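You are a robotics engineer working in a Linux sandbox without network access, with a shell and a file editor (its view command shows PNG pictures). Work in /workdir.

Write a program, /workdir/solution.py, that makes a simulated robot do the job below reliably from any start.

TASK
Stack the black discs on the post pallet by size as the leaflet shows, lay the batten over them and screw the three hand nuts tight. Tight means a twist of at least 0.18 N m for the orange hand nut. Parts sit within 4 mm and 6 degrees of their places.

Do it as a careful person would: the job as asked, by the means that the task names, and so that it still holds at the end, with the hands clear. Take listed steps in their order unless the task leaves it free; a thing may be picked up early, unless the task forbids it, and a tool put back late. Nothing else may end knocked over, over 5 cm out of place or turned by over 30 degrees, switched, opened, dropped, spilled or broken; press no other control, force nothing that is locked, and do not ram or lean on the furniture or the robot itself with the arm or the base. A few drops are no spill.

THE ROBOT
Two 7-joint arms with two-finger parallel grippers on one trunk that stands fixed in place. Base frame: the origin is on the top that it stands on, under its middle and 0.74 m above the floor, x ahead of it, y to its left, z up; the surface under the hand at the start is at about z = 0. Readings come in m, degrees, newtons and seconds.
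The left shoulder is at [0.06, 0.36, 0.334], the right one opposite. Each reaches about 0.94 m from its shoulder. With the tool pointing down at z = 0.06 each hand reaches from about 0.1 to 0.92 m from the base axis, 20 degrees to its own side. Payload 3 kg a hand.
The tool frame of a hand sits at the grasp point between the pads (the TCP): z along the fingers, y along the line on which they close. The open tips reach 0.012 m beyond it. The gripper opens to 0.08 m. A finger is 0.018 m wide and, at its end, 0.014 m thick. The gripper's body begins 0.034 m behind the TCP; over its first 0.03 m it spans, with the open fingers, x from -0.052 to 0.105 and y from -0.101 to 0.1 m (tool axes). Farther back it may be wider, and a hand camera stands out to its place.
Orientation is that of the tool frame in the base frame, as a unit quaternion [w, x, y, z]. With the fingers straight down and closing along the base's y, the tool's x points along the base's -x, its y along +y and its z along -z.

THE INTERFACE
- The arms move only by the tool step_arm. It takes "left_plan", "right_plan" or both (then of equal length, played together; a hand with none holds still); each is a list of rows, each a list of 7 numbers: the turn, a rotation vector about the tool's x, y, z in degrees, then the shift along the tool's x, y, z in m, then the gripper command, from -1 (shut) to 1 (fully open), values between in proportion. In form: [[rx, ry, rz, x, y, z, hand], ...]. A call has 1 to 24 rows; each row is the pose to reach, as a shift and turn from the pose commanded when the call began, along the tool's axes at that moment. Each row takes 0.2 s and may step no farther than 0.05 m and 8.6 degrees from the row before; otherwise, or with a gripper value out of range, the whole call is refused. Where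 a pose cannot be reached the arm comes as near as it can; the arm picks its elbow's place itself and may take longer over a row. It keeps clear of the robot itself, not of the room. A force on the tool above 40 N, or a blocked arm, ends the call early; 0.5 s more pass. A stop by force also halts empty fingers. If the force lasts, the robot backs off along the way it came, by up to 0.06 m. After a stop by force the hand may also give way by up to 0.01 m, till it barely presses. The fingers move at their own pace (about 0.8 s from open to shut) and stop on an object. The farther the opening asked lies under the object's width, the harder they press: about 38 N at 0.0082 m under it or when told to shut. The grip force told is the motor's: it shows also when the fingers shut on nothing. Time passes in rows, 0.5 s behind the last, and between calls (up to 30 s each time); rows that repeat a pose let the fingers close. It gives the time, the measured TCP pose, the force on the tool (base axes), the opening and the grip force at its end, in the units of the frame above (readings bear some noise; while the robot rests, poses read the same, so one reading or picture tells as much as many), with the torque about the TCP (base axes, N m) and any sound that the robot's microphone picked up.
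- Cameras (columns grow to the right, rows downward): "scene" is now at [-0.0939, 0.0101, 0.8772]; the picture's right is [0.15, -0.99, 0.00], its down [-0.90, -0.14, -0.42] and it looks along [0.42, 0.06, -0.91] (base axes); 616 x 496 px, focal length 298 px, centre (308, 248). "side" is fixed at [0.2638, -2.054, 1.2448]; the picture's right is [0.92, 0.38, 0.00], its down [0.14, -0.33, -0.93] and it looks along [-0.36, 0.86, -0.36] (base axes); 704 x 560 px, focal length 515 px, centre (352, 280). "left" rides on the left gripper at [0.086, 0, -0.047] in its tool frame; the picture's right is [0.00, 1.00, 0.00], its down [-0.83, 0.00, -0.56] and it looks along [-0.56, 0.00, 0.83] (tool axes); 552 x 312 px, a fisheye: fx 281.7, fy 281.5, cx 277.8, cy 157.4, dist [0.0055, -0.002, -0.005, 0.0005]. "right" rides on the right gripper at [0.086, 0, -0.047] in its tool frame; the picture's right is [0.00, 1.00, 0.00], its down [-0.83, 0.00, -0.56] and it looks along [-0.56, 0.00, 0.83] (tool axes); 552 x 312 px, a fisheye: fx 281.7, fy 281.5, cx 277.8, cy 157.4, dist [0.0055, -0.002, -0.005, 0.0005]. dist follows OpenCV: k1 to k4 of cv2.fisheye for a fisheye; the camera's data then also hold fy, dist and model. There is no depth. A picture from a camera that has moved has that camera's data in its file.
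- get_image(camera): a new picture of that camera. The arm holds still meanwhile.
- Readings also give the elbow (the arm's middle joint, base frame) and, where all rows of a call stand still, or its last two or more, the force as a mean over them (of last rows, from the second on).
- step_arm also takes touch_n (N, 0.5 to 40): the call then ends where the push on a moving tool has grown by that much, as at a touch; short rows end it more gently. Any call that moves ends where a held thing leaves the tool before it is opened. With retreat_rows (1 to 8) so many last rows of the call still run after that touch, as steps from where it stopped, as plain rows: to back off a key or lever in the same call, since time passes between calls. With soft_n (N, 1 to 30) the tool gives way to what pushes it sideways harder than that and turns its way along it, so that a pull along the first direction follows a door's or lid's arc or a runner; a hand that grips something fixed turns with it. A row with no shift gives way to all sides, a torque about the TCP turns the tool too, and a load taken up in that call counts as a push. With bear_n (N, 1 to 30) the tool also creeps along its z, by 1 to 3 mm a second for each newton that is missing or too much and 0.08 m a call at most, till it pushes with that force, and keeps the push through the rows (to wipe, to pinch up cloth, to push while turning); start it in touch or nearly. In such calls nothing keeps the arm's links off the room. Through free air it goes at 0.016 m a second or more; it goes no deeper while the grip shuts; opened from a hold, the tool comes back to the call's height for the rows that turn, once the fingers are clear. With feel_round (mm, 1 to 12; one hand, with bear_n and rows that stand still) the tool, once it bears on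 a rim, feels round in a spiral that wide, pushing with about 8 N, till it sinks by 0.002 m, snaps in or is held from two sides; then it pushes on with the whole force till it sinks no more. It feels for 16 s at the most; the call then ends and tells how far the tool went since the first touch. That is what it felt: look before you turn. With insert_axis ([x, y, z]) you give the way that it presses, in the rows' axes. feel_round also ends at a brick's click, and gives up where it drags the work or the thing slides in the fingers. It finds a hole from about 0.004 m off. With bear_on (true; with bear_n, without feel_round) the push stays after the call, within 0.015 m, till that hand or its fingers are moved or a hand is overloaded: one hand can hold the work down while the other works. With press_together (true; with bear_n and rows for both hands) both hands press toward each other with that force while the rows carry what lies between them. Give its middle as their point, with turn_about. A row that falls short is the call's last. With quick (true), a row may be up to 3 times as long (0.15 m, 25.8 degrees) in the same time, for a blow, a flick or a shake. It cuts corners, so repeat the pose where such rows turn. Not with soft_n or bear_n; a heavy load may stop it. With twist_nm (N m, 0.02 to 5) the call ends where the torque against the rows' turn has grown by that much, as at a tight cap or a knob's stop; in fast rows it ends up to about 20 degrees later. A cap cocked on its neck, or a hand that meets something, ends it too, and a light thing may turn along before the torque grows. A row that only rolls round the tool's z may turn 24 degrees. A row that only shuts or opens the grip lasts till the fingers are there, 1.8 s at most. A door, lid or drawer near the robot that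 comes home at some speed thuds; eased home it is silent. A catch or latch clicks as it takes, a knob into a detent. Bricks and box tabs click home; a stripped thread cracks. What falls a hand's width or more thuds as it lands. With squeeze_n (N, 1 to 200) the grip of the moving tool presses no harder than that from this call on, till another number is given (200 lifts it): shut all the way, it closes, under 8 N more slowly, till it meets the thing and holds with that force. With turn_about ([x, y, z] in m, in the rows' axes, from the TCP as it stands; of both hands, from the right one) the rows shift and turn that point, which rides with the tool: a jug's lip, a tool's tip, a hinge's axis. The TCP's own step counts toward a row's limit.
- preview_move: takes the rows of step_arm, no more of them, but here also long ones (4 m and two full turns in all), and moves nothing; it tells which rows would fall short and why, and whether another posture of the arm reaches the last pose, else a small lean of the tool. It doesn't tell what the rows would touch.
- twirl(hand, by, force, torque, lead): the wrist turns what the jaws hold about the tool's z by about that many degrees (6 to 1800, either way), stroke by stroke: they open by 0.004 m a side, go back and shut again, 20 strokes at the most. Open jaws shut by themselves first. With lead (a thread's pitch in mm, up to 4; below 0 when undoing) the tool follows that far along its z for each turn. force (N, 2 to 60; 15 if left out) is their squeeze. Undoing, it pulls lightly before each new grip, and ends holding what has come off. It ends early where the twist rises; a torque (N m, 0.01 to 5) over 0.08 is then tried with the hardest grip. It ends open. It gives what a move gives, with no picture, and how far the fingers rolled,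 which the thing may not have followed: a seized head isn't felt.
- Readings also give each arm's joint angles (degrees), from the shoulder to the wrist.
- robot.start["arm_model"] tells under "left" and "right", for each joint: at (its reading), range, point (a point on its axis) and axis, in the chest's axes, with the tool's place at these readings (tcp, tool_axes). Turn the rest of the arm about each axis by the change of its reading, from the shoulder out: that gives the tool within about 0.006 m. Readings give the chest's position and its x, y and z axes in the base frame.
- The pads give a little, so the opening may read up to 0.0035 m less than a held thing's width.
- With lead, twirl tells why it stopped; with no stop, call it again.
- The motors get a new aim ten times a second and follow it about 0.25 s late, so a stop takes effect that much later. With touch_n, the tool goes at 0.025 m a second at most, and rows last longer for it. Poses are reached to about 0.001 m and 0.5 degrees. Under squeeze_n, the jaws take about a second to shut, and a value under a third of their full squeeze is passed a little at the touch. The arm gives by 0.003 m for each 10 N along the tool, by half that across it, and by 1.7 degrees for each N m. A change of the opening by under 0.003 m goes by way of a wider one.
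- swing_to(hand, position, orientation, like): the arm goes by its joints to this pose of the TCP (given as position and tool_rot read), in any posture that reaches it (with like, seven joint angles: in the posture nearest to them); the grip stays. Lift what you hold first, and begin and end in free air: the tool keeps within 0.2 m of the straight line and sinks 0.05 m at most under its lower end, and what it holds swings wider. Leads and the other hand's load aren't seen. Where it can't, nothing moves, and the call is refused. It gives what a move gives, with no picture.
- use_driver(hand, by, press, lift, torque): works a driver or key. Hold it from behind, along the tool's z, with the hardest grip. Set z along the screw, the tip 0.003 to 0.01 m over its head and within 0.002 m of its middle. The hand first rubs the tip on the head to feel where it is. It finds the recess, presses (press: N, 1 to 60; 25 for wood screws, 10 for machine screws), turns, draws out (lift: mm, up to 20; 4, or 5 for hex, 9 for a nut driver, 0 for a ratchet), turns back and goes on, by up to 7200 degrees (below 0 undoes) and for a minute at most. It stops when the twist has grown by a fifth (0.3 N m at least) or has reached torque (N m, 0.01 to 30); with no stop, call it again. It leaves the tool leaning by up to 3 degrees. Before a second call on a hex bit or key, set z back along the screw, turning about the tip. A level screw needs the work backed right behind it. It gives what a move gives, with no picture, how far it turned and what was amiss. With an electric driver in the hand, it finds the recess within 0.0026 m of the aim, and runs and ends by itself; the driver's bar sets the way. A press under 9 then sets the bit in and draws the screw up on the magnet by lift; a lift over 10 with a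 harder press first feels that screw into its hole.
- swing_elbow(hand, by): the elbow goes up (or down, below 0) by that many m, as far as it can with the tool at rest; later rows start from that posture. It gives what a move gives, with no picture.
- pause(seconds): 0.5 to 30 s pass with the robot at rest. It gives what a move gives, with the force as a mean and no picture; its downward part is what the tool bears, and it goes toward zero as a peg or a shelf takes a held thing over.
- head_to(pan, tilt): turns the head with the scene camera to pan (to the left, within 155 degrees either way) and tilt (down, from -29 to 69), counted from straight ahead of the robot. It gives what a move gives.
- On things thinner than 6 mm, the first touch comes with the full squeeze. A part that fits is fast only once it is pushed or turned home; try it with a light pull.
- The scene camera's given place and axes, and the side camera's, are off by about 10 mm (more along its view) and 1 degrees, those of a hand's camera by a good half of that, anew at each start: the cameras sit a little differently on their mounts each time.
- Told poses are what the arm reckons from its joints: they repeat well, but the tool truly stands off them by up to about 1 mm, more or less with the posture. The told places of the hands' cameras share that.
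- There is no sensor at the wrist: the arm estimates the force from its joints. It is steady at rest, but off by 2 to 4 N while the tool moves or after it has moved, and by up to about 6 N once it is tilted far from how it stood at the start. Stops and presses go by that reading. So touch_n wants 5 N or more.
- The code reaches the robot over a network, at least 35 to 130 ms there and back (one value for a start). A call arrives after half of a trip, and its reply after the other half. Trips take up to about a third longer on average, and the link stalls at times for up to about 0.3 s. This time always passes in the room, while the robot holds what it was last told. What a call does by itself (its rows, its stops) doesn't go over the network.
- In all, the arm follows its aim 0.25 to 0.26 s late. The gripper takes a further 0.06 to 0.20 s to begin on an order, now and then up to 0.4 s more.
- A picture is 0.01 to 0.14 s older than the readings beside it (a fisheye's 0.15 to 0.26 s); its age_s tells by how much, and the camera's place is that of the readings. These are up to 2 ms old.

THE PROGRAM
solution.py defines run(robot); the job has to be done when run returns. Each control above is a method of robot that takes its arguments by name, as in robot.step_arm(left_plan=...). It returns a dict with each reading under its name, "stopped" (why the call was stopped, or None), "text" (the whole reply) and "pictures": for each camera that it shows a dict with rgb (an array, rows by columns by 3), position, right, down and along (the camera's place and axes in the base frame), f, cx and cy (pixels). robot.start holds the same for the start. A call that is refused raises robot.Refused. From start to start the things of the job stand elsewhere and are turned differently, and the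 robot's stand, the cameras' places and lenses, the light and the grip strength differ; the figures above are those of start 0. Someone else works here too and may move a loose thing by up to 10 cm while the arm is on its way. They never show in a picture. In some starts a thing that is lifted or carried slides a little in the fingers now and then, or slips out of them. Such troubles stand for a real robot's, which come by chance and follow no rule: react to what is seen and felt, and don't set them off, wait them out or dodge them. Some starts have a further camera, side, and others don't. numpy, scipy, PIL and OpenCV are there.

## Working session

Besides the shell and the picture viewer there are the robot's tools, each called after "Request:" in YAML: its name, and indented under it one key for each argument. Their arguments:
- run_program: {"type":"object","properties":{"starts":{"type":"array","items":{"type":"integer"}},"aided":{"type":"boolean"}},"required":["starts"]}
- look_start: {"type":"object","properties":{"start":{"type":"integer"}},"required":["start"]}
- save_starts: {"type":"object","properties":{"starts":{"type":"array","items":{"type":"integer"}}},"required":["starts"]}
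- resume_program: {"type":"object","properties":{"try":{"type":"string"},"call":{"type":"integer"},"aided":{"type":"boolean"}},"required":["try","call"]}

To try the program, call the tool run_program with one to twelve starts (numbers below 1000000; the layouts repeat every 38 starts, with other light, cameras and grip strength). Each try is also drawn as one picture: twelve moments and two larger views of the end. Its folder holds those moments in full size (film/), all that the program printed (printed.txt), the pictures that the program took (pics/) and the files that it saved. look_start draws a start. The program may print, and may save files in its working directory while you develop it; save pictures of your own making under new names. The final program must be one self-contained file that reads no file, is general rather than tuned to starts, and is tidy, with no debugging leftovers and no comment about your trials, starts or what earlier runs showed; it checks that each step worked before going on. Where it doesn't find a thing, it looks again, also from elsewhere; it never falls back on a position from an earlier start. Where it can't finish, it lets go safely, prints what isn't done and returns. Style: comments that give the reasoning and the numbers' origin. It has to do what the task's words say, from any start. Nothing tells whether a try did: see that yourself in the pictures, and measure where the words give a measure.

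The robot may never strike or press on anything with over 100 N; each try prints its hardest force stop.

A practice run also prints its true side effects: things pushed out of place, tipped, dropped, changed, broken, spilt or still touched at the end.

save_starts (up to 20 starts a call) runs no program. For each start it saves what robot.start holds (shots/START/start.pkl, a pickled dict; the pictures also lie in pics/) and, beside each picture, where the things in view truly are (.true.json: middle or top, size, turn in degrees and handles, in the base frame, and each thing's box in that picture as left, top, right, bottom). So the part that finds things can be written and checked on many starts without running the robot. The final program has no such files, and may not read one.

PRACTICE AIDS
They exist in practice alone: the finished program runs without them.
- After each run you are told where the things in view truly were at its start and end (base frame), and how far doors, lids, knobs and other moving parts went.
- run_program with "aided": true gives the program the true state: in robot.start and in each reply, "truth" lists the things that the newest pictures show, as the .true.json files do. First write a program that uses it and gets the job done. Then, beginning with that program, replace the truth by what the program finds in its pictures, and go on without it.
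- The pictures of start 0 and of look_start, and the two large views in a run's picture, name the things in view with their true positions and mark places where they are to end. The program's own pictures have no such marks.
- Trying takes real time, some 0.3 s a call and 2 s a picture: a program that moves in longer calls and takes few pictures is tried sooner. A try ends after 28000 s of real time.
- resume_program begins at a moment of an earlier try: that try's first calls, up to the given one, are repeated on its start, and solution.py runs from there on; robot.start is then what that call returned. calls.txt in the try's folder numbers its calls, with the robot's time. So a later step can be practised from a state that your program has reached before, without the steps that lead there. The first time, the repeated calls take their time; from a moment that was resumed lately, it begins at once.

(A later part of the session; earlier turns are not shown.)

View /workdir/v/maps.png

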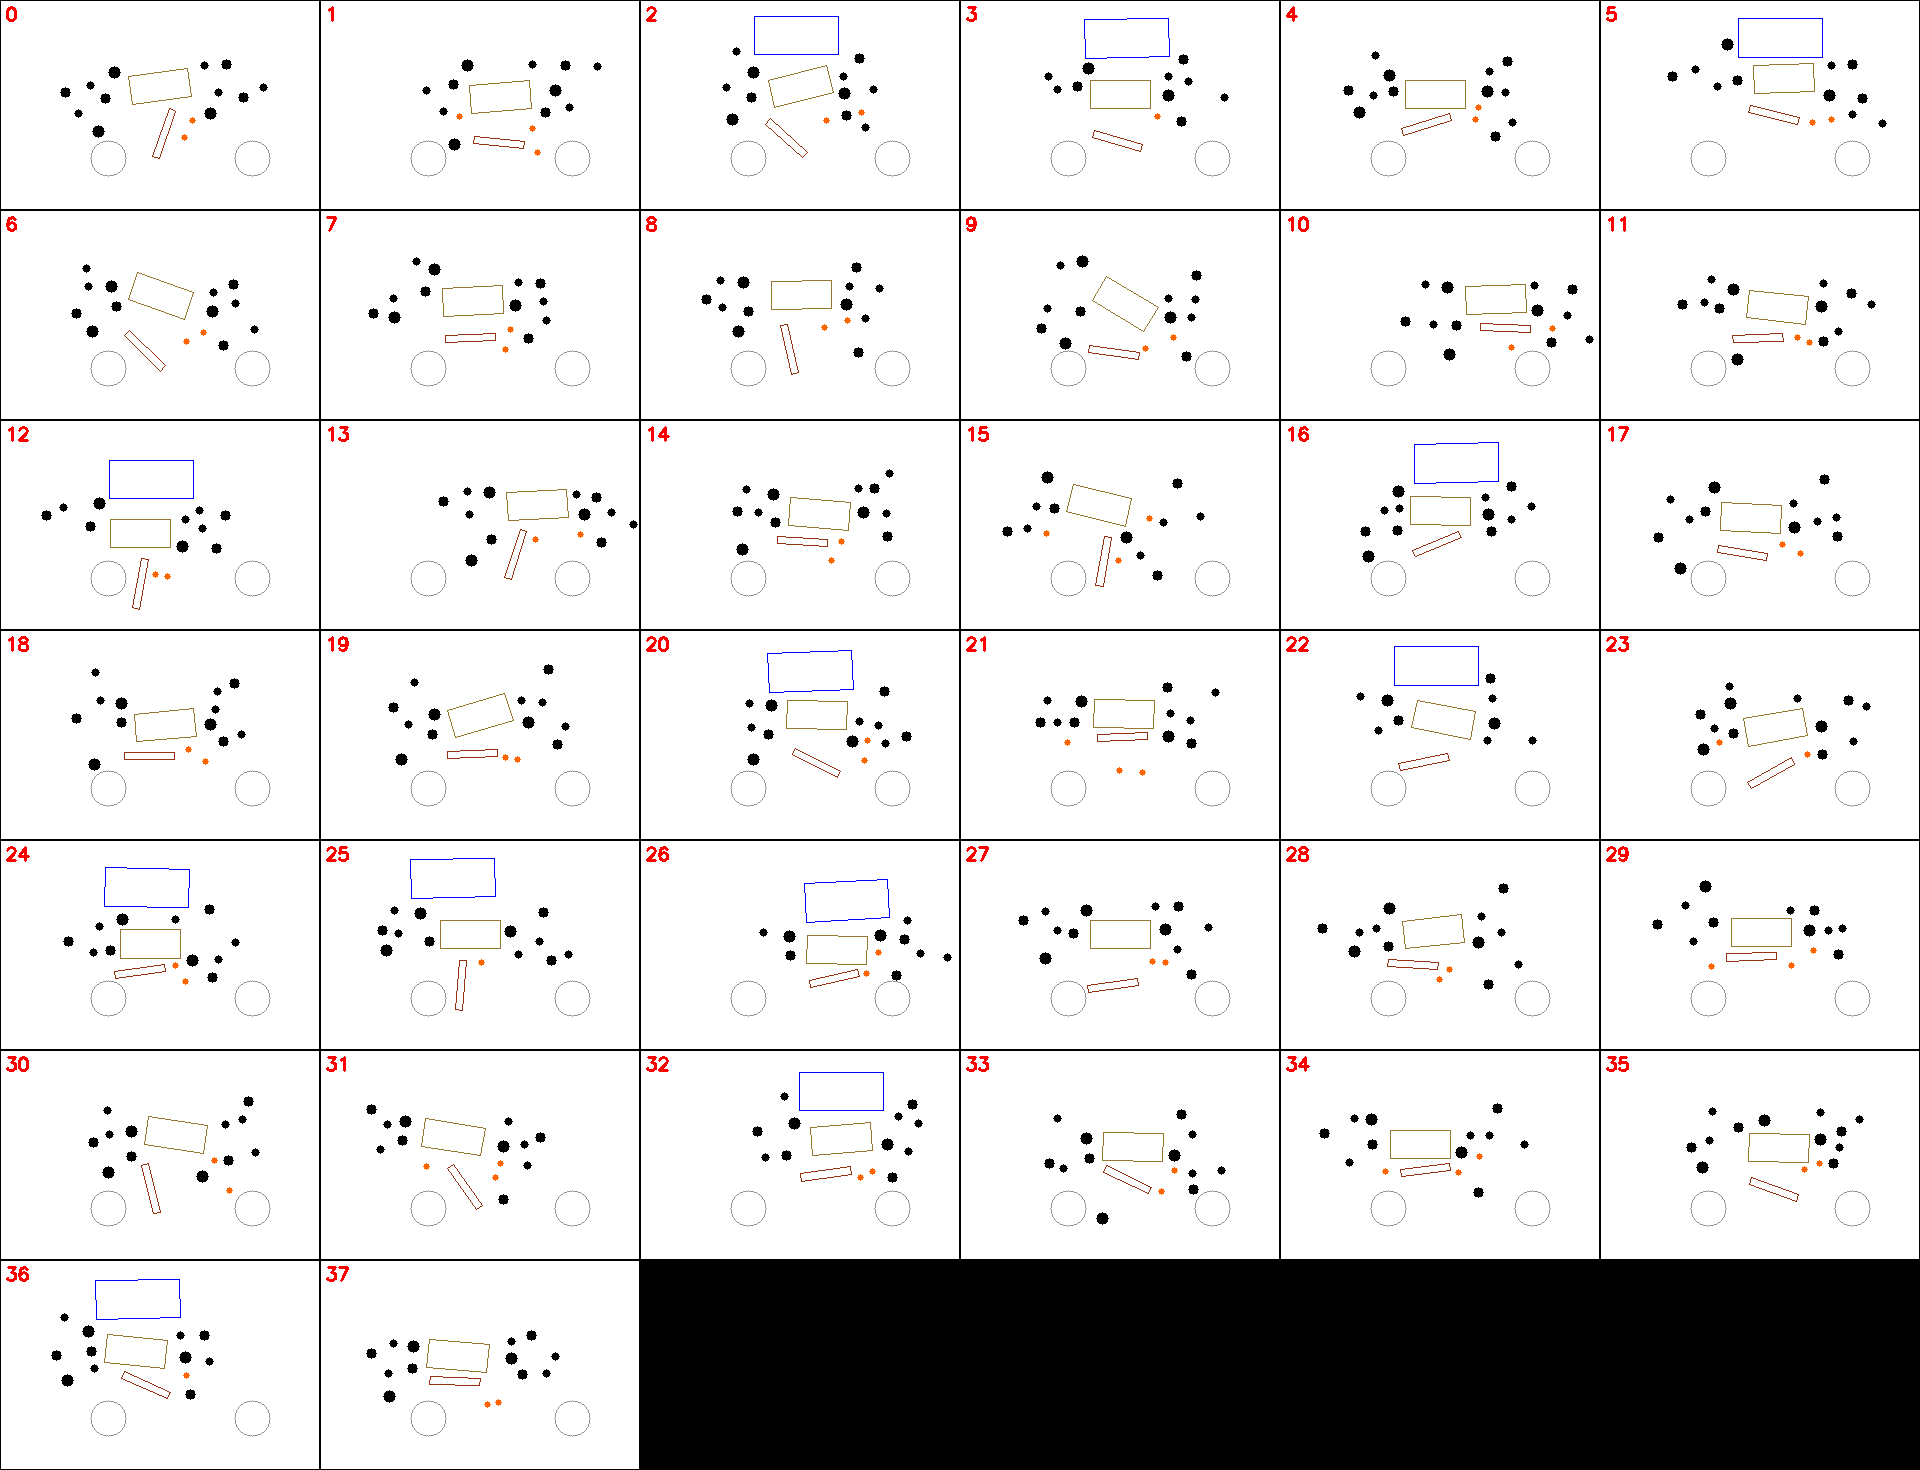

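View /workdir/v/m.png

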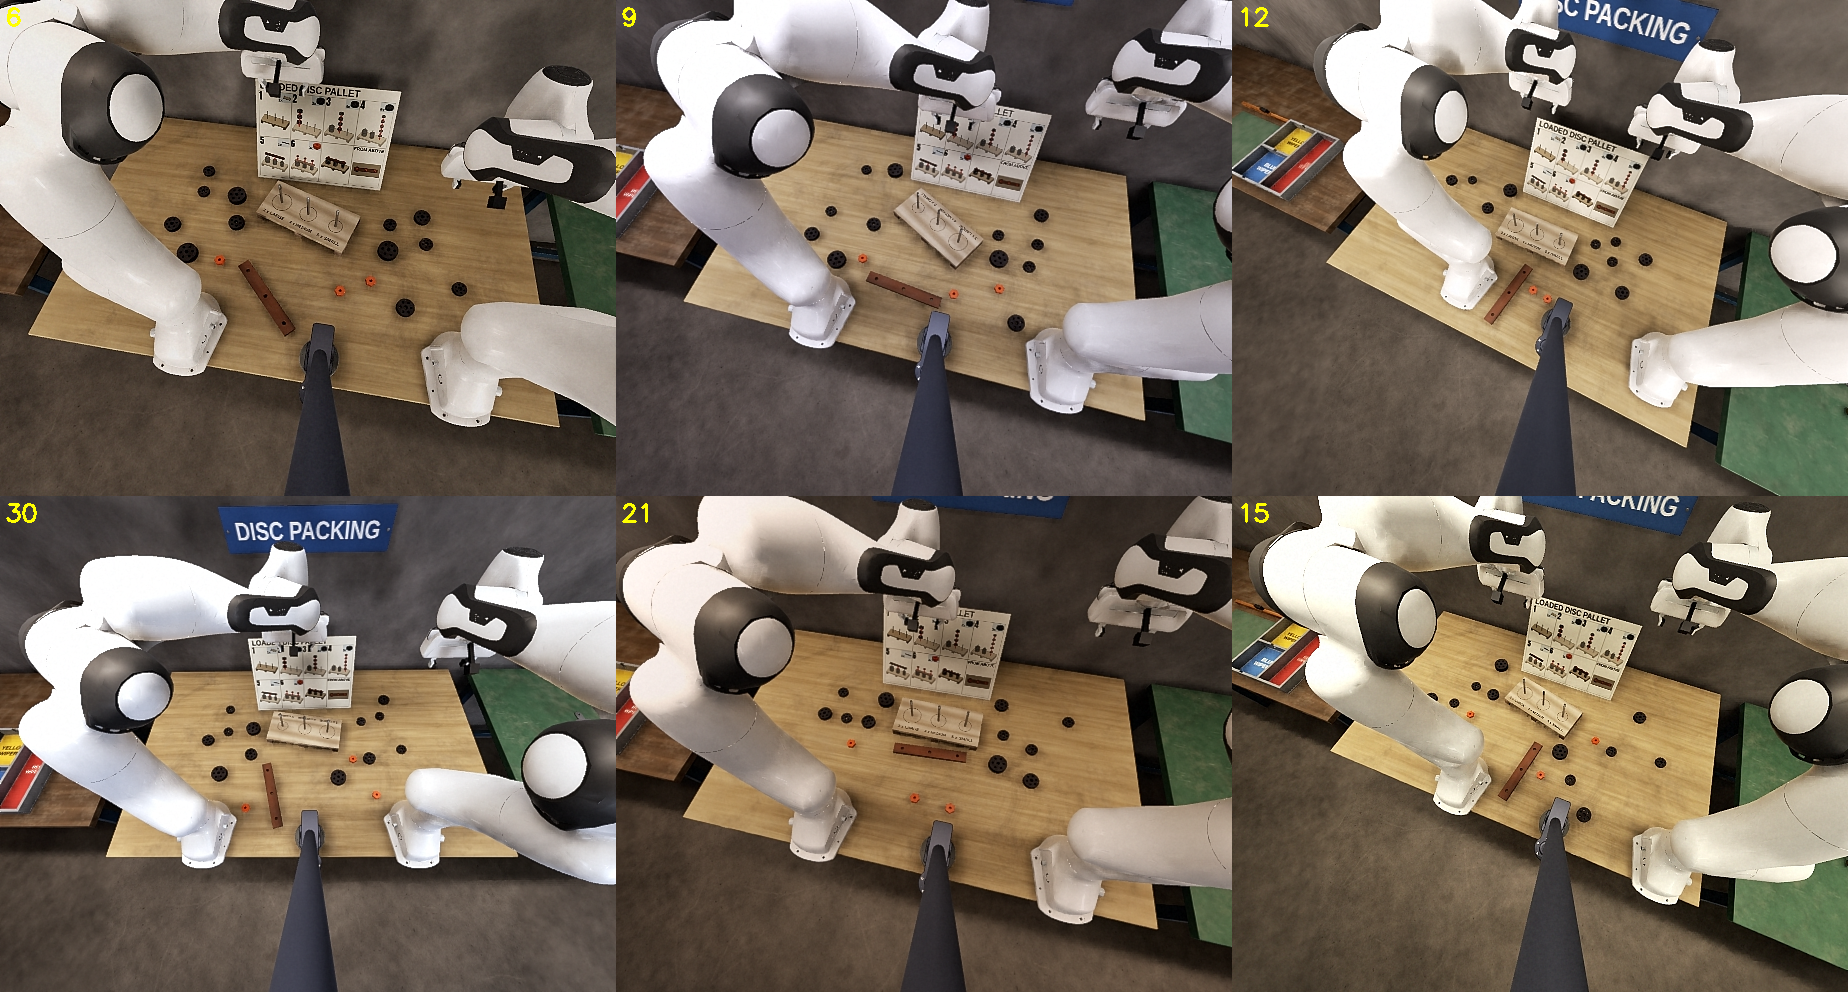

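```bash
cd /workdir; cat > lib0.py <<'E'
import numpy as np, pickle, time
from scipy.spatial.transform import Rotation as Rot
from PIL import Image
np.set_printoptions(precision=4, suppress=True)
def down(yaw, tilt=0):
    return Rot.from_euler('z',yaw,degrees=True).as_matrix()@np.diag([-1.,1,-1])@Rot.from_euler('y',tilt,degrees=True).as_matrix()
class R:
    def __init__(s,robot):
        s.r=robot; s.last=robot.start; s.g={'left':1,'right':1}; s.log=[]
    def pose(s,h):
        q=s.last[h+'_tool_rot']; return np.array(s.last[h+'_position']),Rot.from_quat([*q[1:],q[0]]).as_matrix()
    def rows(s,h,p,Rm,step=0.04,g=None,astep=8):
        p0,R0=s.pose(h); d=R0.T@(np.array(p)-p0); rv=Rot.from_matrix(R0.T@Rm).as_rotvec(degrees=True)
        n=max(1,int(np.ceil(max(np.linalg.norm(d)/step,np.linalg.norm(rv)/astep))))
        return [[*(rv*k/n),*(d*k/n),s.g[h]] for k in range(1,n+1)]
    def go(s,h,p,Rm,step=0.04,**kw):
        while True:
            rows=s.rows(h,p,Rm,step)
            s.last=s.r.step_arm(**{h+'_plan':[[float(x) for x in r] for r in rows[:24]]},**kw)
            if len(rows)<=24 or s.last['stopped']: break
        print('go',h,np.array(p),'->',s.pose(h)[0],s.last['stopped'],'t',s.last['time'],'F',s.last[h+'_contact_force'],'q',s.last[h+'_joint angles'],list(s.last['pictures']))
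        return s.last
    def grip(s,h,g,**kw):
        s.g[h]=g
        s.last=s.r.step_arm(**{h+'_plan':[[0,0,0,0,0,0,g]]},**kw)
        print('grip',h,g,s.last[h+'_opening'],s.last[h+'_grip_force'],s.last['time'],s.last['stopped'])
        return s.last
    def pic(s,h,name=None):
        r=s.r.get_image(camera=h); p=r['pictures'][h]
        s.log.append(dict(h=h,pic=p,pose=s.pose(h) if h in s.g else None,truth=r.get('truth'),name=name))
        pickle.dump(s.log,open('log.pkl','wb'))
        return r
E
cat lib0.py > solution.py; cat >> solution.py <<'E'
def run(robot):
    a=R(robot)
    print(robot.start.keys()); print(robot.start.get('truth'))
    print([m for m in dir(robot) if not m.startswith('_')])
    a.go('left',[0.45,0.1,0.32],down(0))
    print(a.last['text'])
    r=a.pic('left'); print(r['text']); print(r.keys())
    a.go('left',[0.45,0.1,0.30],down(0,25)); a.pic('left')
    a.go('left',[0.418,0.099,0.2],down(8)); a.pic('left')
    a.go('left',[0.44,0.099,0.15],down(8)); a.pic('left')
    a.go('left',[0.44,0.099,0.25],down(8))
    a.go('left',[0.38,0.372,0.2],down(0))
    a.go('left',[0.38,0.372,0.07],down(0)); a.pic('left')
    a.go('left',[0.38,0.372,0.2],down(0))
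    a.go('right',[0.3,-0.061,0.25],down(0))
    a.go('right',[0.27,-0.061,0.06],down(0)); a.pic('right')
    a.go('right',[0.27,-0.061,0.25],down(0))
    a.go('right',[0.25,0.078,0.2],down(60)); a.pic('right')
    a.go('right',[0.22,0.078,0.08],down(60)); a.pic('right')
    print(robot.preview_move(right_plan=[[0,0,0,0.0,0.2,0,1],[0,0,0,0.2,0.1,0,1],[0,0,0,0.2,-0.1,0,1]])['text'])
E
```

```text
(no output)
```

Request:
run_program:
  starts: [0]
  aided: true

```text
start 0: the program ran to its end; ended at 21 s after 22 calls; force stops 0; side effects: none; picture: runs/003_start0/film.png
truly, at the start (base frame, m): post pallet middle [0.418, 0.099, 0.062], turned -82.0 degrees; large black disc middle [0.195, 0.408, 0.01], turned -44.0 degrees; large black disc middle [0.281, -0.154, 0.01], turned -141.0 degrees; large black disc middle [0.49, 0.328, 0.01], turned 36.0 degrees; medium black disc middle [0.361, -0.318, 0.008], turned -3.0 degrees; medium black disc middle [0.359, 0.372, 0.008], turned -158.0 degrees; medium black disc middle [0.528, -0.234, 0.008], turned 81.0 degrees; medium black disc middle [0.387, 0.571, 0.008], turned -15.0 degrees; small black disc middle [0.28, 0.507, 0.006], turned -12.0 degrees; small black disc middle [0.387, -0.192, 0.006], turned 93.0 degrees; small black disc middle [0.52, -0.124, 0.006], turned -114.0 degrees; small black disc middle [0.421, 0.449, 0.006], turned 146.0 degrees; small black disc middle [0.413, -0.417, 0.006], turned 137.0 degrees; clamp batten middle [0.182, 0.078, 0.006], turned -19.0 degrees; orange hand nut middle [0.161, -0.024, 0.008], turned -89.0 degrees; orange hand nut middle [0.246, -0.061, 0.008], turned 72.0 degrees
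truly, at the end (base frame, m): post pallet middle [0.418, 0.099, 0.062], turned -82.0 degrees; large black disc middle [0.195, 0.408, 0.01], turned -44.0 degrees; large black disc middle [0.281, -0.154, 0.01], turned -141.0 degrees; large black disc middle [0.49, 0.328, 0.01], turned 36.0 degrees; medium black disc middle [0.361, -0.318, 0.008], turned -3.0 degrees; medium black disc middle [0.359, 0.372, 0.008], turned -158.0 degrees; medium black disc middle [0.528, -0.234, 0.008], turned 81.0 degrees; medium black disc middle [0.387, 0.571, 0.008], turned -15.0 degrees; small black disc middle [0.28, 0.507, 0.006], turned -12.0 degrees; small black disc middle [0.387, -0.192, 0.006], turned 93.0 degrees; small black disc middle [0.52, -0.124, 0.006], turned -114.0 degrees; small black disc middle [0.421, 0.449, 0.006], turned 146.0 degrees; small black disc middle [0.413, -0.417, 0.006], turned 137.0 degrees; clamp batten middle [0.182, 0.078, 0.006], turned -19.0 degrees; orange hand nut middle [0.161, -0.024, 0.008], turned -89.0 degrees; orange hand nut middle [0.246, -0.061, 0.008], turned 72.0 degrees
left_opening: 0.08
left_grip_force: 0.0
left_joint angles: [20.4, -13.0, 12.8, 134.6, 3.3, 58.1, 31.3]
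left_elbow: [0.0611, 0.3401, 0.66]
right_position: [0.5058, -0.2986, 0.3529]
right_tool_rot: [0.0, -0.001, 1.0, 0.0]
right_contact_force: [0.1, -0.2, 0.7]
right_wrist_torque: [0.05, 0.11, -0.01]
right_opening: 0.08
right_grip_force: 0.0
right_joint angles: [2.9, -17.8, 4.5, 134.6, 1.6, 63.1, 6.5]
right_elbow: [0.0412, -0.3541, 0.6599]
left joints allow a turn about the tool's z of: [240.0, -90.0]
chest position: [-0.0001, 0.0002, 0.334]
chest axes: [[1.0, 0.0, 0.0], [0.0, 1.0, 0.0], [0.0, 0.0, 1.0]]
head pan, tilt: [8.7, 65.1]
taken
dict_keys(['stopped', 'text', 'taken', 'truth', 'pictures'])
go left [0.45 0.1  0.3 ] -> [0.4498 0.1004 0.3   ] None t 3.0 F [-2.2, -4.3, 1.5] q [19.1, 1.3, 9.7, 119.7, 12.0, 81.1, 24.6] []
go left [0.418 0.099 0.2  ] -> [0.4181 0.099  0.1997] None t 4.4 F [-1.7, -2.6, 3.1] q [21.5, -5.5, 14.8, 146.8, 2.0, 38.8, 42.3] []
go left [0.44  0.099 0.15 ] -> [0.4397 0.0988 0.1505] None t 5.4 F [-2.5, -2.4, 0.9] q [20.2, 4.0, 14.0, 145.1, -2.0, 30.9, 44.1] []
go left [0.44  0.099 0.25 ] -> [0.44   0.0995 0.2501] None t 6.6 F [-2.0, -2.9, -1.0] q [20.3, -8.8, 14.1, 141.6, 2.8, 46.6, 40.5] []
go left [0.38  0.372 0.2  ] -> [0.3799 0.372  0.2007] None t 8.8 F [-2.4, -3.9, 1.5] q [4.5, -28.1, -7.9, 168.3, -5.9, 39.9, 1.9] []
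go left [0.38  0.372 0.07 ] -> [0.3802 0.3724 0.0706] None t 10.2 F [-2.1, -4.3, 2.3] q [6.6, 2.5, -8.5, 169.1, 0.6, 8.7, -2.5] []
go left [0.38  0.372 0.2  ] -> [0.3793 0.3725 0.2002] None t 11.6 F [-1.2, -2.6, -1.2] q [6.3, -28.5, -10.2, 168.7, -7.5, 39.5, 3.0] []
go right [ 0.3   -0.061  0.25 ] -> [ 0.2996 -0.0611  0.2496] None t 14.1 F [0.2, -2.0, -2.1] q [21.7, -25.2, 30.5, 154.5, 16.6, 48.9, 38.6] []
go right [ 0.27  -0.061  0.06 ] -> [ 0.2706 -0.06    0.0603] None t 15.7 F [-0.7, -2.4, -1.2] q [20.2, 11.4, 27.9, 159.7, -28.0, 11.5, 75.4] []
go right [ 0.27  -0.061  0.25 ] -> [ 0.2698 -0.062   0.2503] None t 17.3 F [-1.0, -0.3, 0.1] q [22.8, -30.4, 33.4, 157.5, 21.3, 50.4, 38.7] []
go right [0.25  0.078 0.2  ] -> [0.2488 0.0782 0.2   ] None t 19.5 F [1.1, -1.4, -0.1] q [27.1, -0.4, 39.6, 140.8, 0.6, 39.5, 5.9] []
go right [0.22  0.078 0.08 ] -> [0.2201 0.0771 0.0805] None t 20.9 F [1.0, -0.9, -0.5] q [35.2, 18.6, 30.8, 142.7, -24.2, 23.3, 27.2] []
right hand would fall short: row 1, 2, 3 (row 1: the arm would meet the other arm; short by 0.014 m and 0.0 degrees; another posture of the arm reaches the last pose)
```

```bash
cd /workdir; ls -R runs/003_start0 | head -50; head -c 1500 runs/003_start0/printed.txt; cat runs/003_start0/calls.txt | cut -c1-150 | head; cat > mont.py <<'E'
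import sys, numpy as np, cv2
from PIL import Image
out,cols,scale=sys.argv[1],int(sys.argv[2]),float(sys.argv[3])
ims=[]
for f in sys.argv[4:]:
    im=np.array(Image.open(f).convert('RGB')); im=cv2.resize(im,(int(552*scale),int(312*scale)),interpolation=cv2.INTER_CUBIC if scale>1 else cv2.INTER_AREA)
    cv2.putText(im,f.split('/')[-1][:-4],(3,12),0,0.45,(255,255,0),1); ims.append(im)
while len(ims)%cols: ims.append(ims[0]*0)
Image.fromarray(np.vstack([np.hstack(ims[i:i+cols]) for i in range(0,len(ims),cols)])).save(out)
E
python3 mont.py v/m.png 2 1.6 $(ls runs/003_start0/pics/*.png | grep -v 000_)
```

```text
runs/003_start0:
calls.txt
film
film.png
log.pkl
pics
printed.txt
solution.py

runs/003_start0/film:
00_0s.png
01_0s.png
02_5s.png
03_5s.png
04_5s.png
05_12s.png
06_12s.png
07_17s.png
08_17s.png
09_17s.png
10_21s.png
11_21s.png

runs/003_start0/pics:
000_left.json
000_left.png
000_right.json
000_right.png
000_scene.json
000_scene.png
000_side.json
000_side.png
002_left.json
002_left.png
004_left.json
004_left.png
006_left.json
006_left.png
009_left.json
009_left.png
013_left.json
013_left.png
018_right.json
018_right.png
022_right.json
022_right.png
024_right.json
024_right.png
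dict_keys(['stopped', 'text', 'time', 'left_position', 'left_tool_rot', 'left_contact_force', 'left_wrist_torque', 'left_opening', 'left_grip_force', 'left_joint angles', 'left_elbow', 'right_position', 'right_tool_rot', 'right_contact_force', 'right_wrist_torque', 'right_opening', 'right_grip_force', 'right_joint angles', 'right_elbow', 'chest position', 'chest axes', 'head pan, tilt', 'truth', 'pictures', 'arm_model'])
[{'name': 'post pallet', 'centre': [0.418, 0.099, 0.062], 'size': [0.3, 0.14, 0.124], 'yaw': -82.0, 'tilt': 0, 'foot_top_z': [0.0, 0.124]}, {'name': 'large black disc', 'centre': [0.195, 0.408, 0.01], 'size': [0.06, 0.06, 0.02], 'yaw': -44.0, 'tilt': 0, 'foot_top_z': [0.0, 0.02]}, {'name': 'large black disc', 'centre': [0.281, -0.154, 0.01], 'size': [0.06, 0.06, 0.02], 'yaw': -141.0, 'tilt': 0, 'foot_top_z': [0.0, 0.02]}, {'name': 'large black disc', 'centre': [0.49, 0.328, 0.01], 'size': [0.06, 0.06, 0.02], 'yaw': 36.0, 'tilt': 0, 'foot_top_z': [0.0, 0.02]}, {'name': 'medium black disc', 'centre': [0.361, -0.318, 0.008], 'size': [0.05, 0.05, 0.015], 'yaw': -3.0, 'tilt': 0, 'foot_top_z': [0.0, 0.015]}, {'name': 'medium black disc', 'centre': [0.359, 0.372, 0.008], 'size': [0.05, 0.05, 0.015], 'yaw': -158.0, 'tilt': 0, 'foot_top_z': [0.0, 0.015]}, {'name': 'medium black disc', 'centre': [0.528, -0.234, 0.008], 'size': [0.05, 0.05, 0.015], 'yaw': 81.0, 'tilt': 0, 'foot_top_z': [0.0, 0.015]}, {'name': 'medium black disc', 'centre': [0.387, 0.571, 0.008], 'size':1 1.5 s step_arm
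2 1.6 s get_image
3 3.0 s step_arm
4 3.0 s get_image
5 4.4 s step_arm
6 4.5 s get_image
7 5.4 s step_arm
8 5.5 s get_image
9 6.6 s step_arm
10 8.8 s step_arm
```

View /workdir/v/m.png

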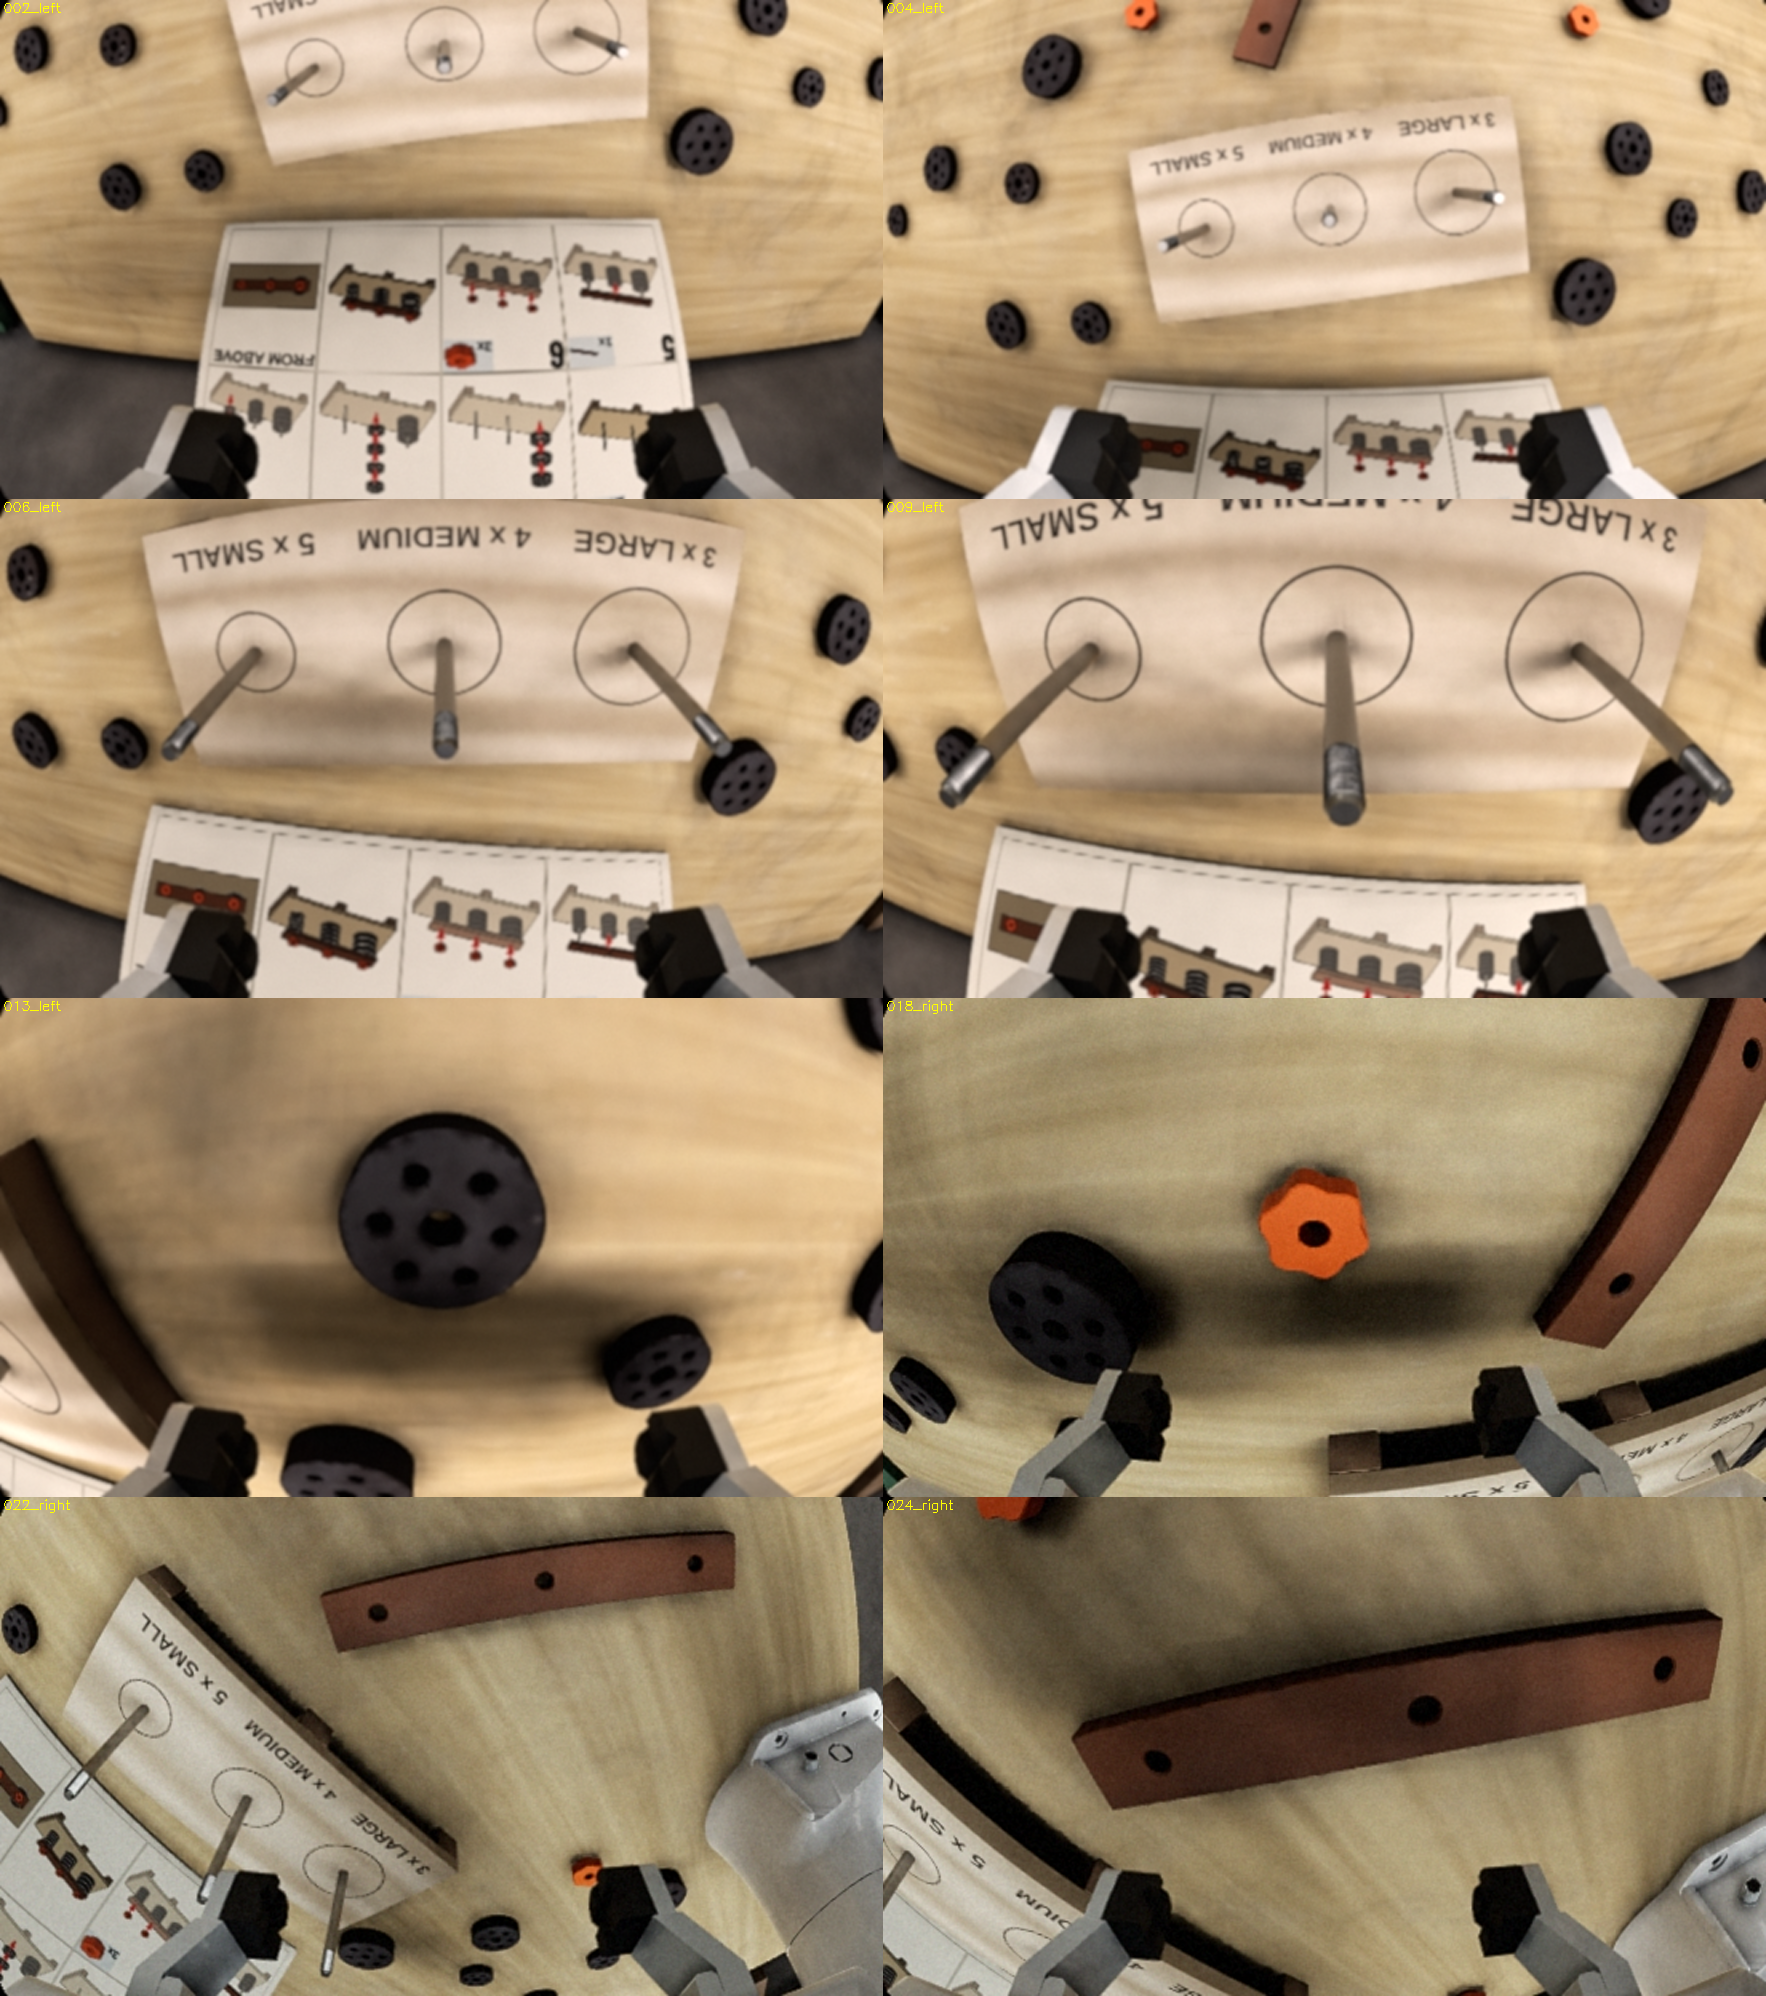

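```bash
cd /workdir; cat >> lib0.py <<'E'
import cv2
def proj(p,X):
    X=np.asarray(X,float)-p['position']; x=X@p['right']; y=X@p['down']; z=X@p['along']
    if 'dist' not in p: return np.stack([p['cx']+p['f']*x/z,p['cy']+p['f']*y/z],-1)
    r=np.hypot(x,y)+1e-12; t=np.arctan2(r,z); k=p['dist']; d=t*(1+t**2*(k[0]+t**2*(k[1]+t**2*(k[2]+t**2*k[3]))))
    return np.stack([p['cx']+p['f']*d*x/r,p['cy']+p['fy']*d*y/r],-1)
def ortho(p,o,u,v,nu,nv,res):
    a,b=np.meshgrid((np.arange(nu)-nu/2)*res,(np.arange(nv)-nv/2)*res)
    X=np.array(o)+a[...,None]*np.array(u)+b[...,None]*np.array(v); m=proj(p,X).astype(np.float32)
    return cv2.remap(p['rgb'],m[...,0],m[...,1],cv2.INTER_CUBIC)
E
cat > /tmp/a.py <<'E'
import sys; sys.path.insert(0,'/workdir')
from lib0 import *
L=pickle.load(open('runs/003_start0/log.pkl','rb'))
for l in L:
    p=l['pic']; P,Rm=l['pose']; print(l['h'],Rm.T@(p['position']-P),Rm.T@p['along'],Rm.T@p['right'],p['age_s'])
best=None
ims=[]
for s in (20,25,32,36):
    d=pickle.load(open(f'shots/{s}/start.pkl','rb')); ims.append(cv2.resize(d['pictures']['left']['rgb'][::-1,::-1],None,fx=1.7,fy=1.7,interpolation=cv2.INTER_CUBIC))
Image.fromarray(np.vstack([np.hstack(ims[:2]),np.hstack(ims[2:])])).save('v/m.png')
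E
python3 /tmp/a.py; tail -5 runs/003_start0/printed.txt | cut -c1-300; python3 -c "
import json;print(open('/workdir/runs/003_start0/printed.txt').read().split('\n')[2][:800])"
```

```text
left [ 0.0848 -0.0003 -0.0476] [-0.5633 -0.0014  0.8263] [0.0001 1.     0.0018] 0.166
left [ 0.0851 -0.0005 -0.0477] [-0.5623 -0.0007  0.827 ] [-0.0001  1.      0.0007] 0.172
left [ 0.0854 -0.0001 -0.0472] [-0.5639 -0.0008  0.8259] [0.0003 1.     0.0013] 0.165
left [ 0.0851 -0.     -0.0471] [-0.5637  0.0005  0.826 ] [-0.0003  1.     -0.0007] 0.183
left [ 0.0851 -0.0001 -0.0476] [-0.5628 -0.0015  0.8266] [-0.0005  1.      0.0014] 0.187
right [ 0.0846 -0.0003 -0.0466] [-0.563   0.0018  0.8264] [ 0.0016  1.     -0.001 ] 0.192
right [ 0.0853 -0.0013 -0.0466] [-0.562   0.0001  0.8272] [0.0006 0.9999 0.0002] 0.193
right [ 0.0856 -0.0013 -0.0462] [-0.5633 -0.0002  0.8262] [-0.0002  1.      0.0001] 0.186
go right [ 0.27  -0.061  0.06 ] -> [ 0.2706 -0.06    0.0603] None t 15.7 F [-0.7, -2.4, -1.2] q [20.2, 11.4, 27.9, 159.7, -28.0, 11.5, 75.4] []
go right [ 0.27  -0.061  0.25 ] -> [ 0.2698 -0.062   0.2503] None t 17.3 F [-1.0, -0.3, 0.1] q [22.8, -30.4, 33.4, 157.5, 21.3, 50.4, 38.7] []
go right [0.25  0.078 0.2  ] -> [0.2488 0.0782 0.2   ] None t 19.5 F [1.1, -1.4, -0.1] q [27.1, -0.4, 39.6, 140.8, 0.6, 39.5, 5.9] []
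go right [0.22  0.078 0.08 ] -> [0.2201 0.0771 0.0805] None t 20.9 F [1.0, -0.9, -0.5] q [35.2, 18.6, 30.8, 142.7, -24.2, 23.3, 27.2] []
right hand would fall short: row 1, 2, 3 (row 1: the arm would meet the other arm; short by 0.014 m and 0.0 degrees; another posture of the arm reaches the last pose)
['Refused', 'start']
```

View /workdir/v/m.png

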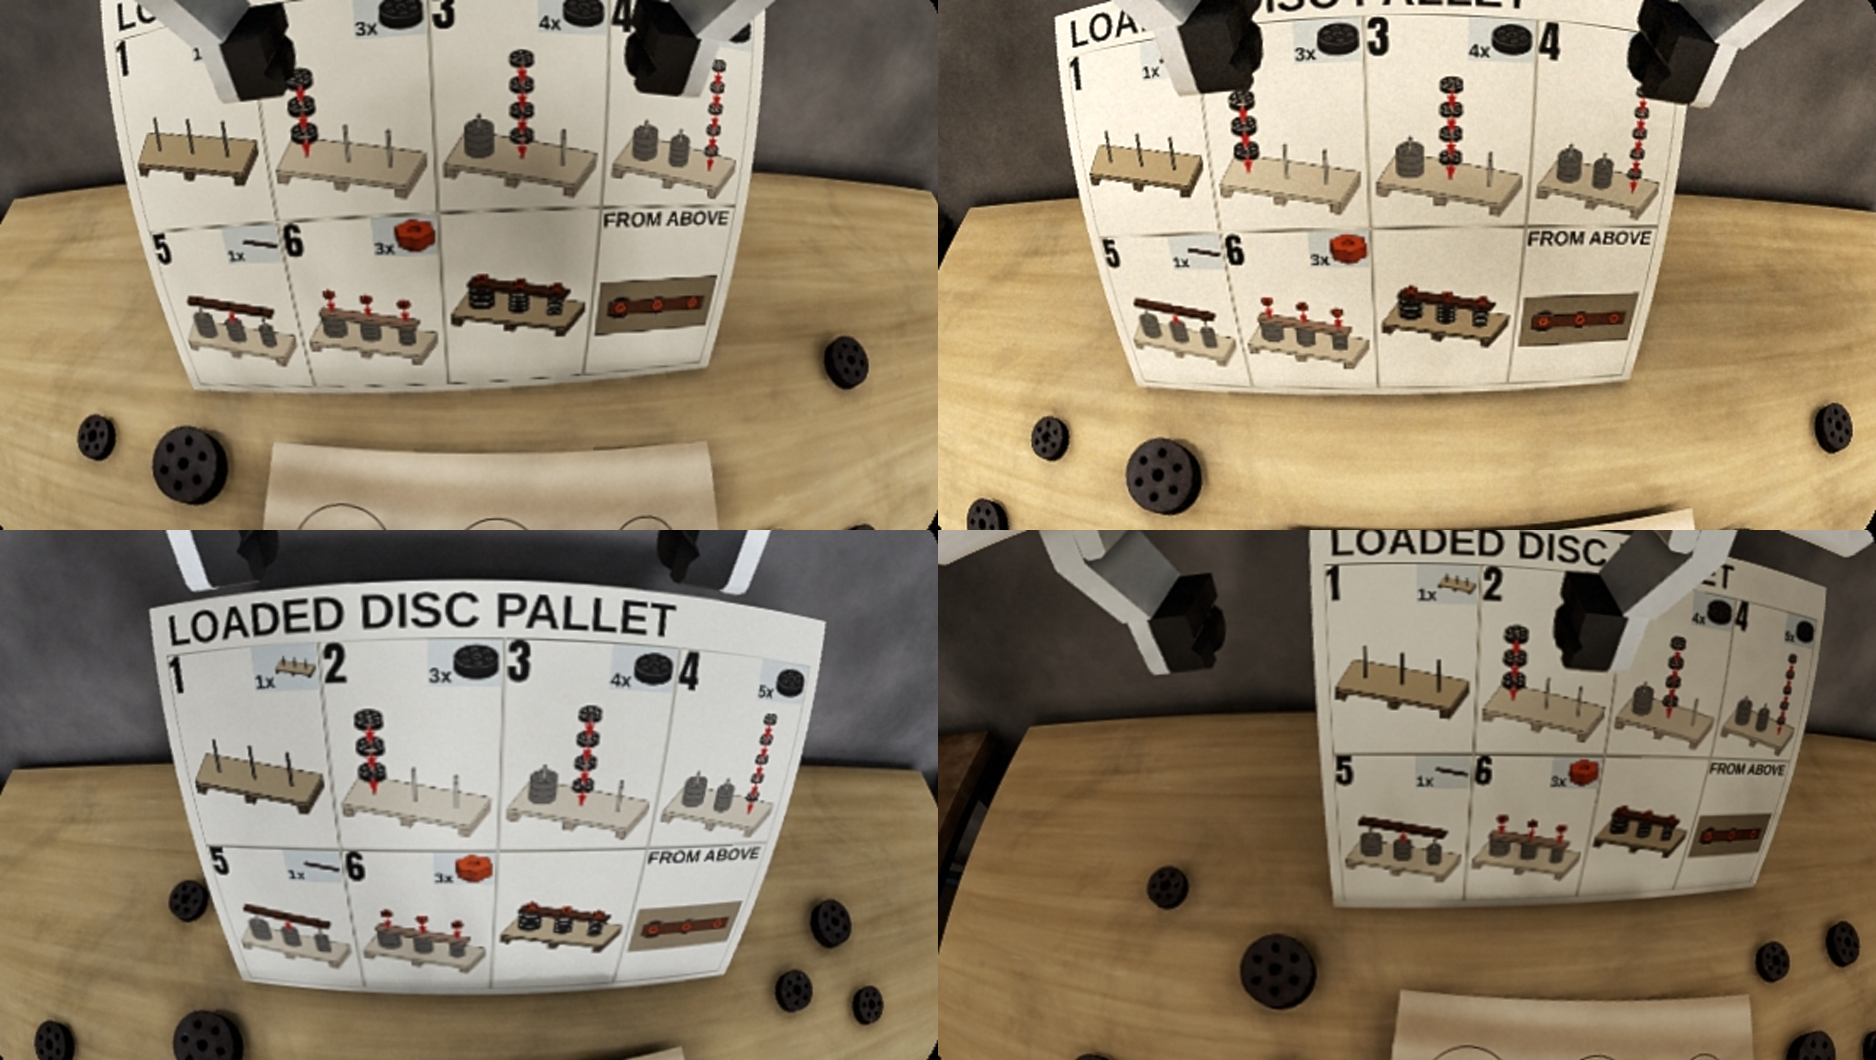

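```bash
cd /workdir; cat > /tmp/a.py <<'E'
import sys; sys.path.insert(0,'/workdir')
from lib0 import *
ims=[]
for s in range(38):
    d=pickle.load(open(f'shots/{s}/start.pkl','rb'))
    o=[]
    for h in ('left','right'):
        p=d['pictures'][h]; q=d[h+'_tool_rot']; P=np.array(d[h+'_position']); Rm=Rot.from_quat([*q[1:],q[0]]).as_matrix()
        o.append((np.round(Rm.T@(p['position']-P),3).tolist(),np.round(Rm.T@p['along'],2).tolist(),p['f'],p['cx'],p['cy'],np.round(proj(p,P)).tolist()))
        im=p['rgb'][172:].copy(); cv2.putText(im,f'{s}{h[0]}',(250,20),0,0.7,(255,255,0),2); ims.append(cv2.resize(im,None,fx=0.57,fy=0.57,interpolation=cv2.INTER_AREA))
    if s<8 or s in(32,36): print(s,o)
while len(ims)%6: ims.append(ims[0]*0)
Image.fromarray(np.vstack([np.hstack(ims[i:i+6]) for i in range(0,len(ims),6)])).save('v/m.png')
E
python3 /tmp/a.py
```

```text
0 [([0.085, -0.001, -0.047], [-0.56, -0.0, 0.83], 281.7, 277.8, 157.4, [279.0, 289.0]), ([0.084, -0.0, -0.047], [-0.56, -0.0, 0.83], 281.7, 277.8, 157.4, [279.0, 289.0])]
1 [([0.085, -0.0, -0.047], [-0.56, 0.0, 0.83], 281.7, 277.8, 157.4, [278.0, 288.0]), ([0.085, 0.0, -0.046], [-0.56, 0.0, 0.83], 281.7, 277.8, 157.4, [277.0, 290.0])]
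2 [([0.085, -0.001, -0.047], [-0.56, 0.0, 0.83], 281.7, 277.8, 157.4, [279.0, 289.0]), ([0.084, -0.0, -0.046], [-0.56, 0.0, 0.83], 281.7, 277.8, 157.4, [278.0, 291.0])]
3 [([0.087, 0.0, -0.047], [-0.56, -0.0, 0.83], 281.7, 277.8, 157.4, [277.0, 291.0]), ([0.087, 0.0, -0.046], [-0.56, -0.0, 0.83], 281.7, 277.8, 157.4, [277.0, 294.0])]
4 [([0.087, 0.0, -0.047], [-0.56, 0.0, 0.83], 281.7, 277.8, 157.4, [277.0, 291.0]), ([0.087, -0.0, -0.046], [-0.56, 0.0, 0.83], 281.7, 277.8, 157.4, [277.0, 294.0])]
5 [([0.087, -0.0, -0.047], [-0.56, -0.0, 0.83], 281.7, 277.8, 157.4, [278.0, 291.0]), ([0.086, -0.001, -0.046], [-0.56, 0.0, 0.83], 281.7, 277.8, 157.4, [281.0, 293.0])]
6 [([0.086, 0.0, -0.047], [-0.56, -0.0, 0.83], 281.7, 277.8, 157.4, [277.0, 290.0]), ([0.087, 0.001, -0.046], [-0.56, 0.0, 0.83], 281.7, 277.8, 157.4, [276.0, 293.0])]
7 [([0.085, -0.0, -0.047], [-0.56, 0.0, 0.83], 281.7, 277.8, 157.4, [278.0, 289.0]), ([0.084, 0.001, -0.047], [-0.56, -0.0, 0.83], 281.7, 277.8, 157.4, [276.0, 290.0])]
32 [([0.087, -0.0, -0.047], [-0.56, -0.0, 0.83], 281.7, 277.8, 157.4, [279.0, 291.0]), ([0.087, -0.001, -0.046], [-0.56, -0.0, 0.83], 281.7, 277.8, 157.4, [282.0, 294.0])]
36 [([0.086, -0.001, -0.047], [-0.56, -0.0, 0.83], 281.7, 277.8, 157.4, [280.0, 290.0]), ([0.085, -0.001, -0.046], [-0.56, -0.0, 0.83], 281.7, 277.8, 157.4, [282.0, 292.0])]
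```

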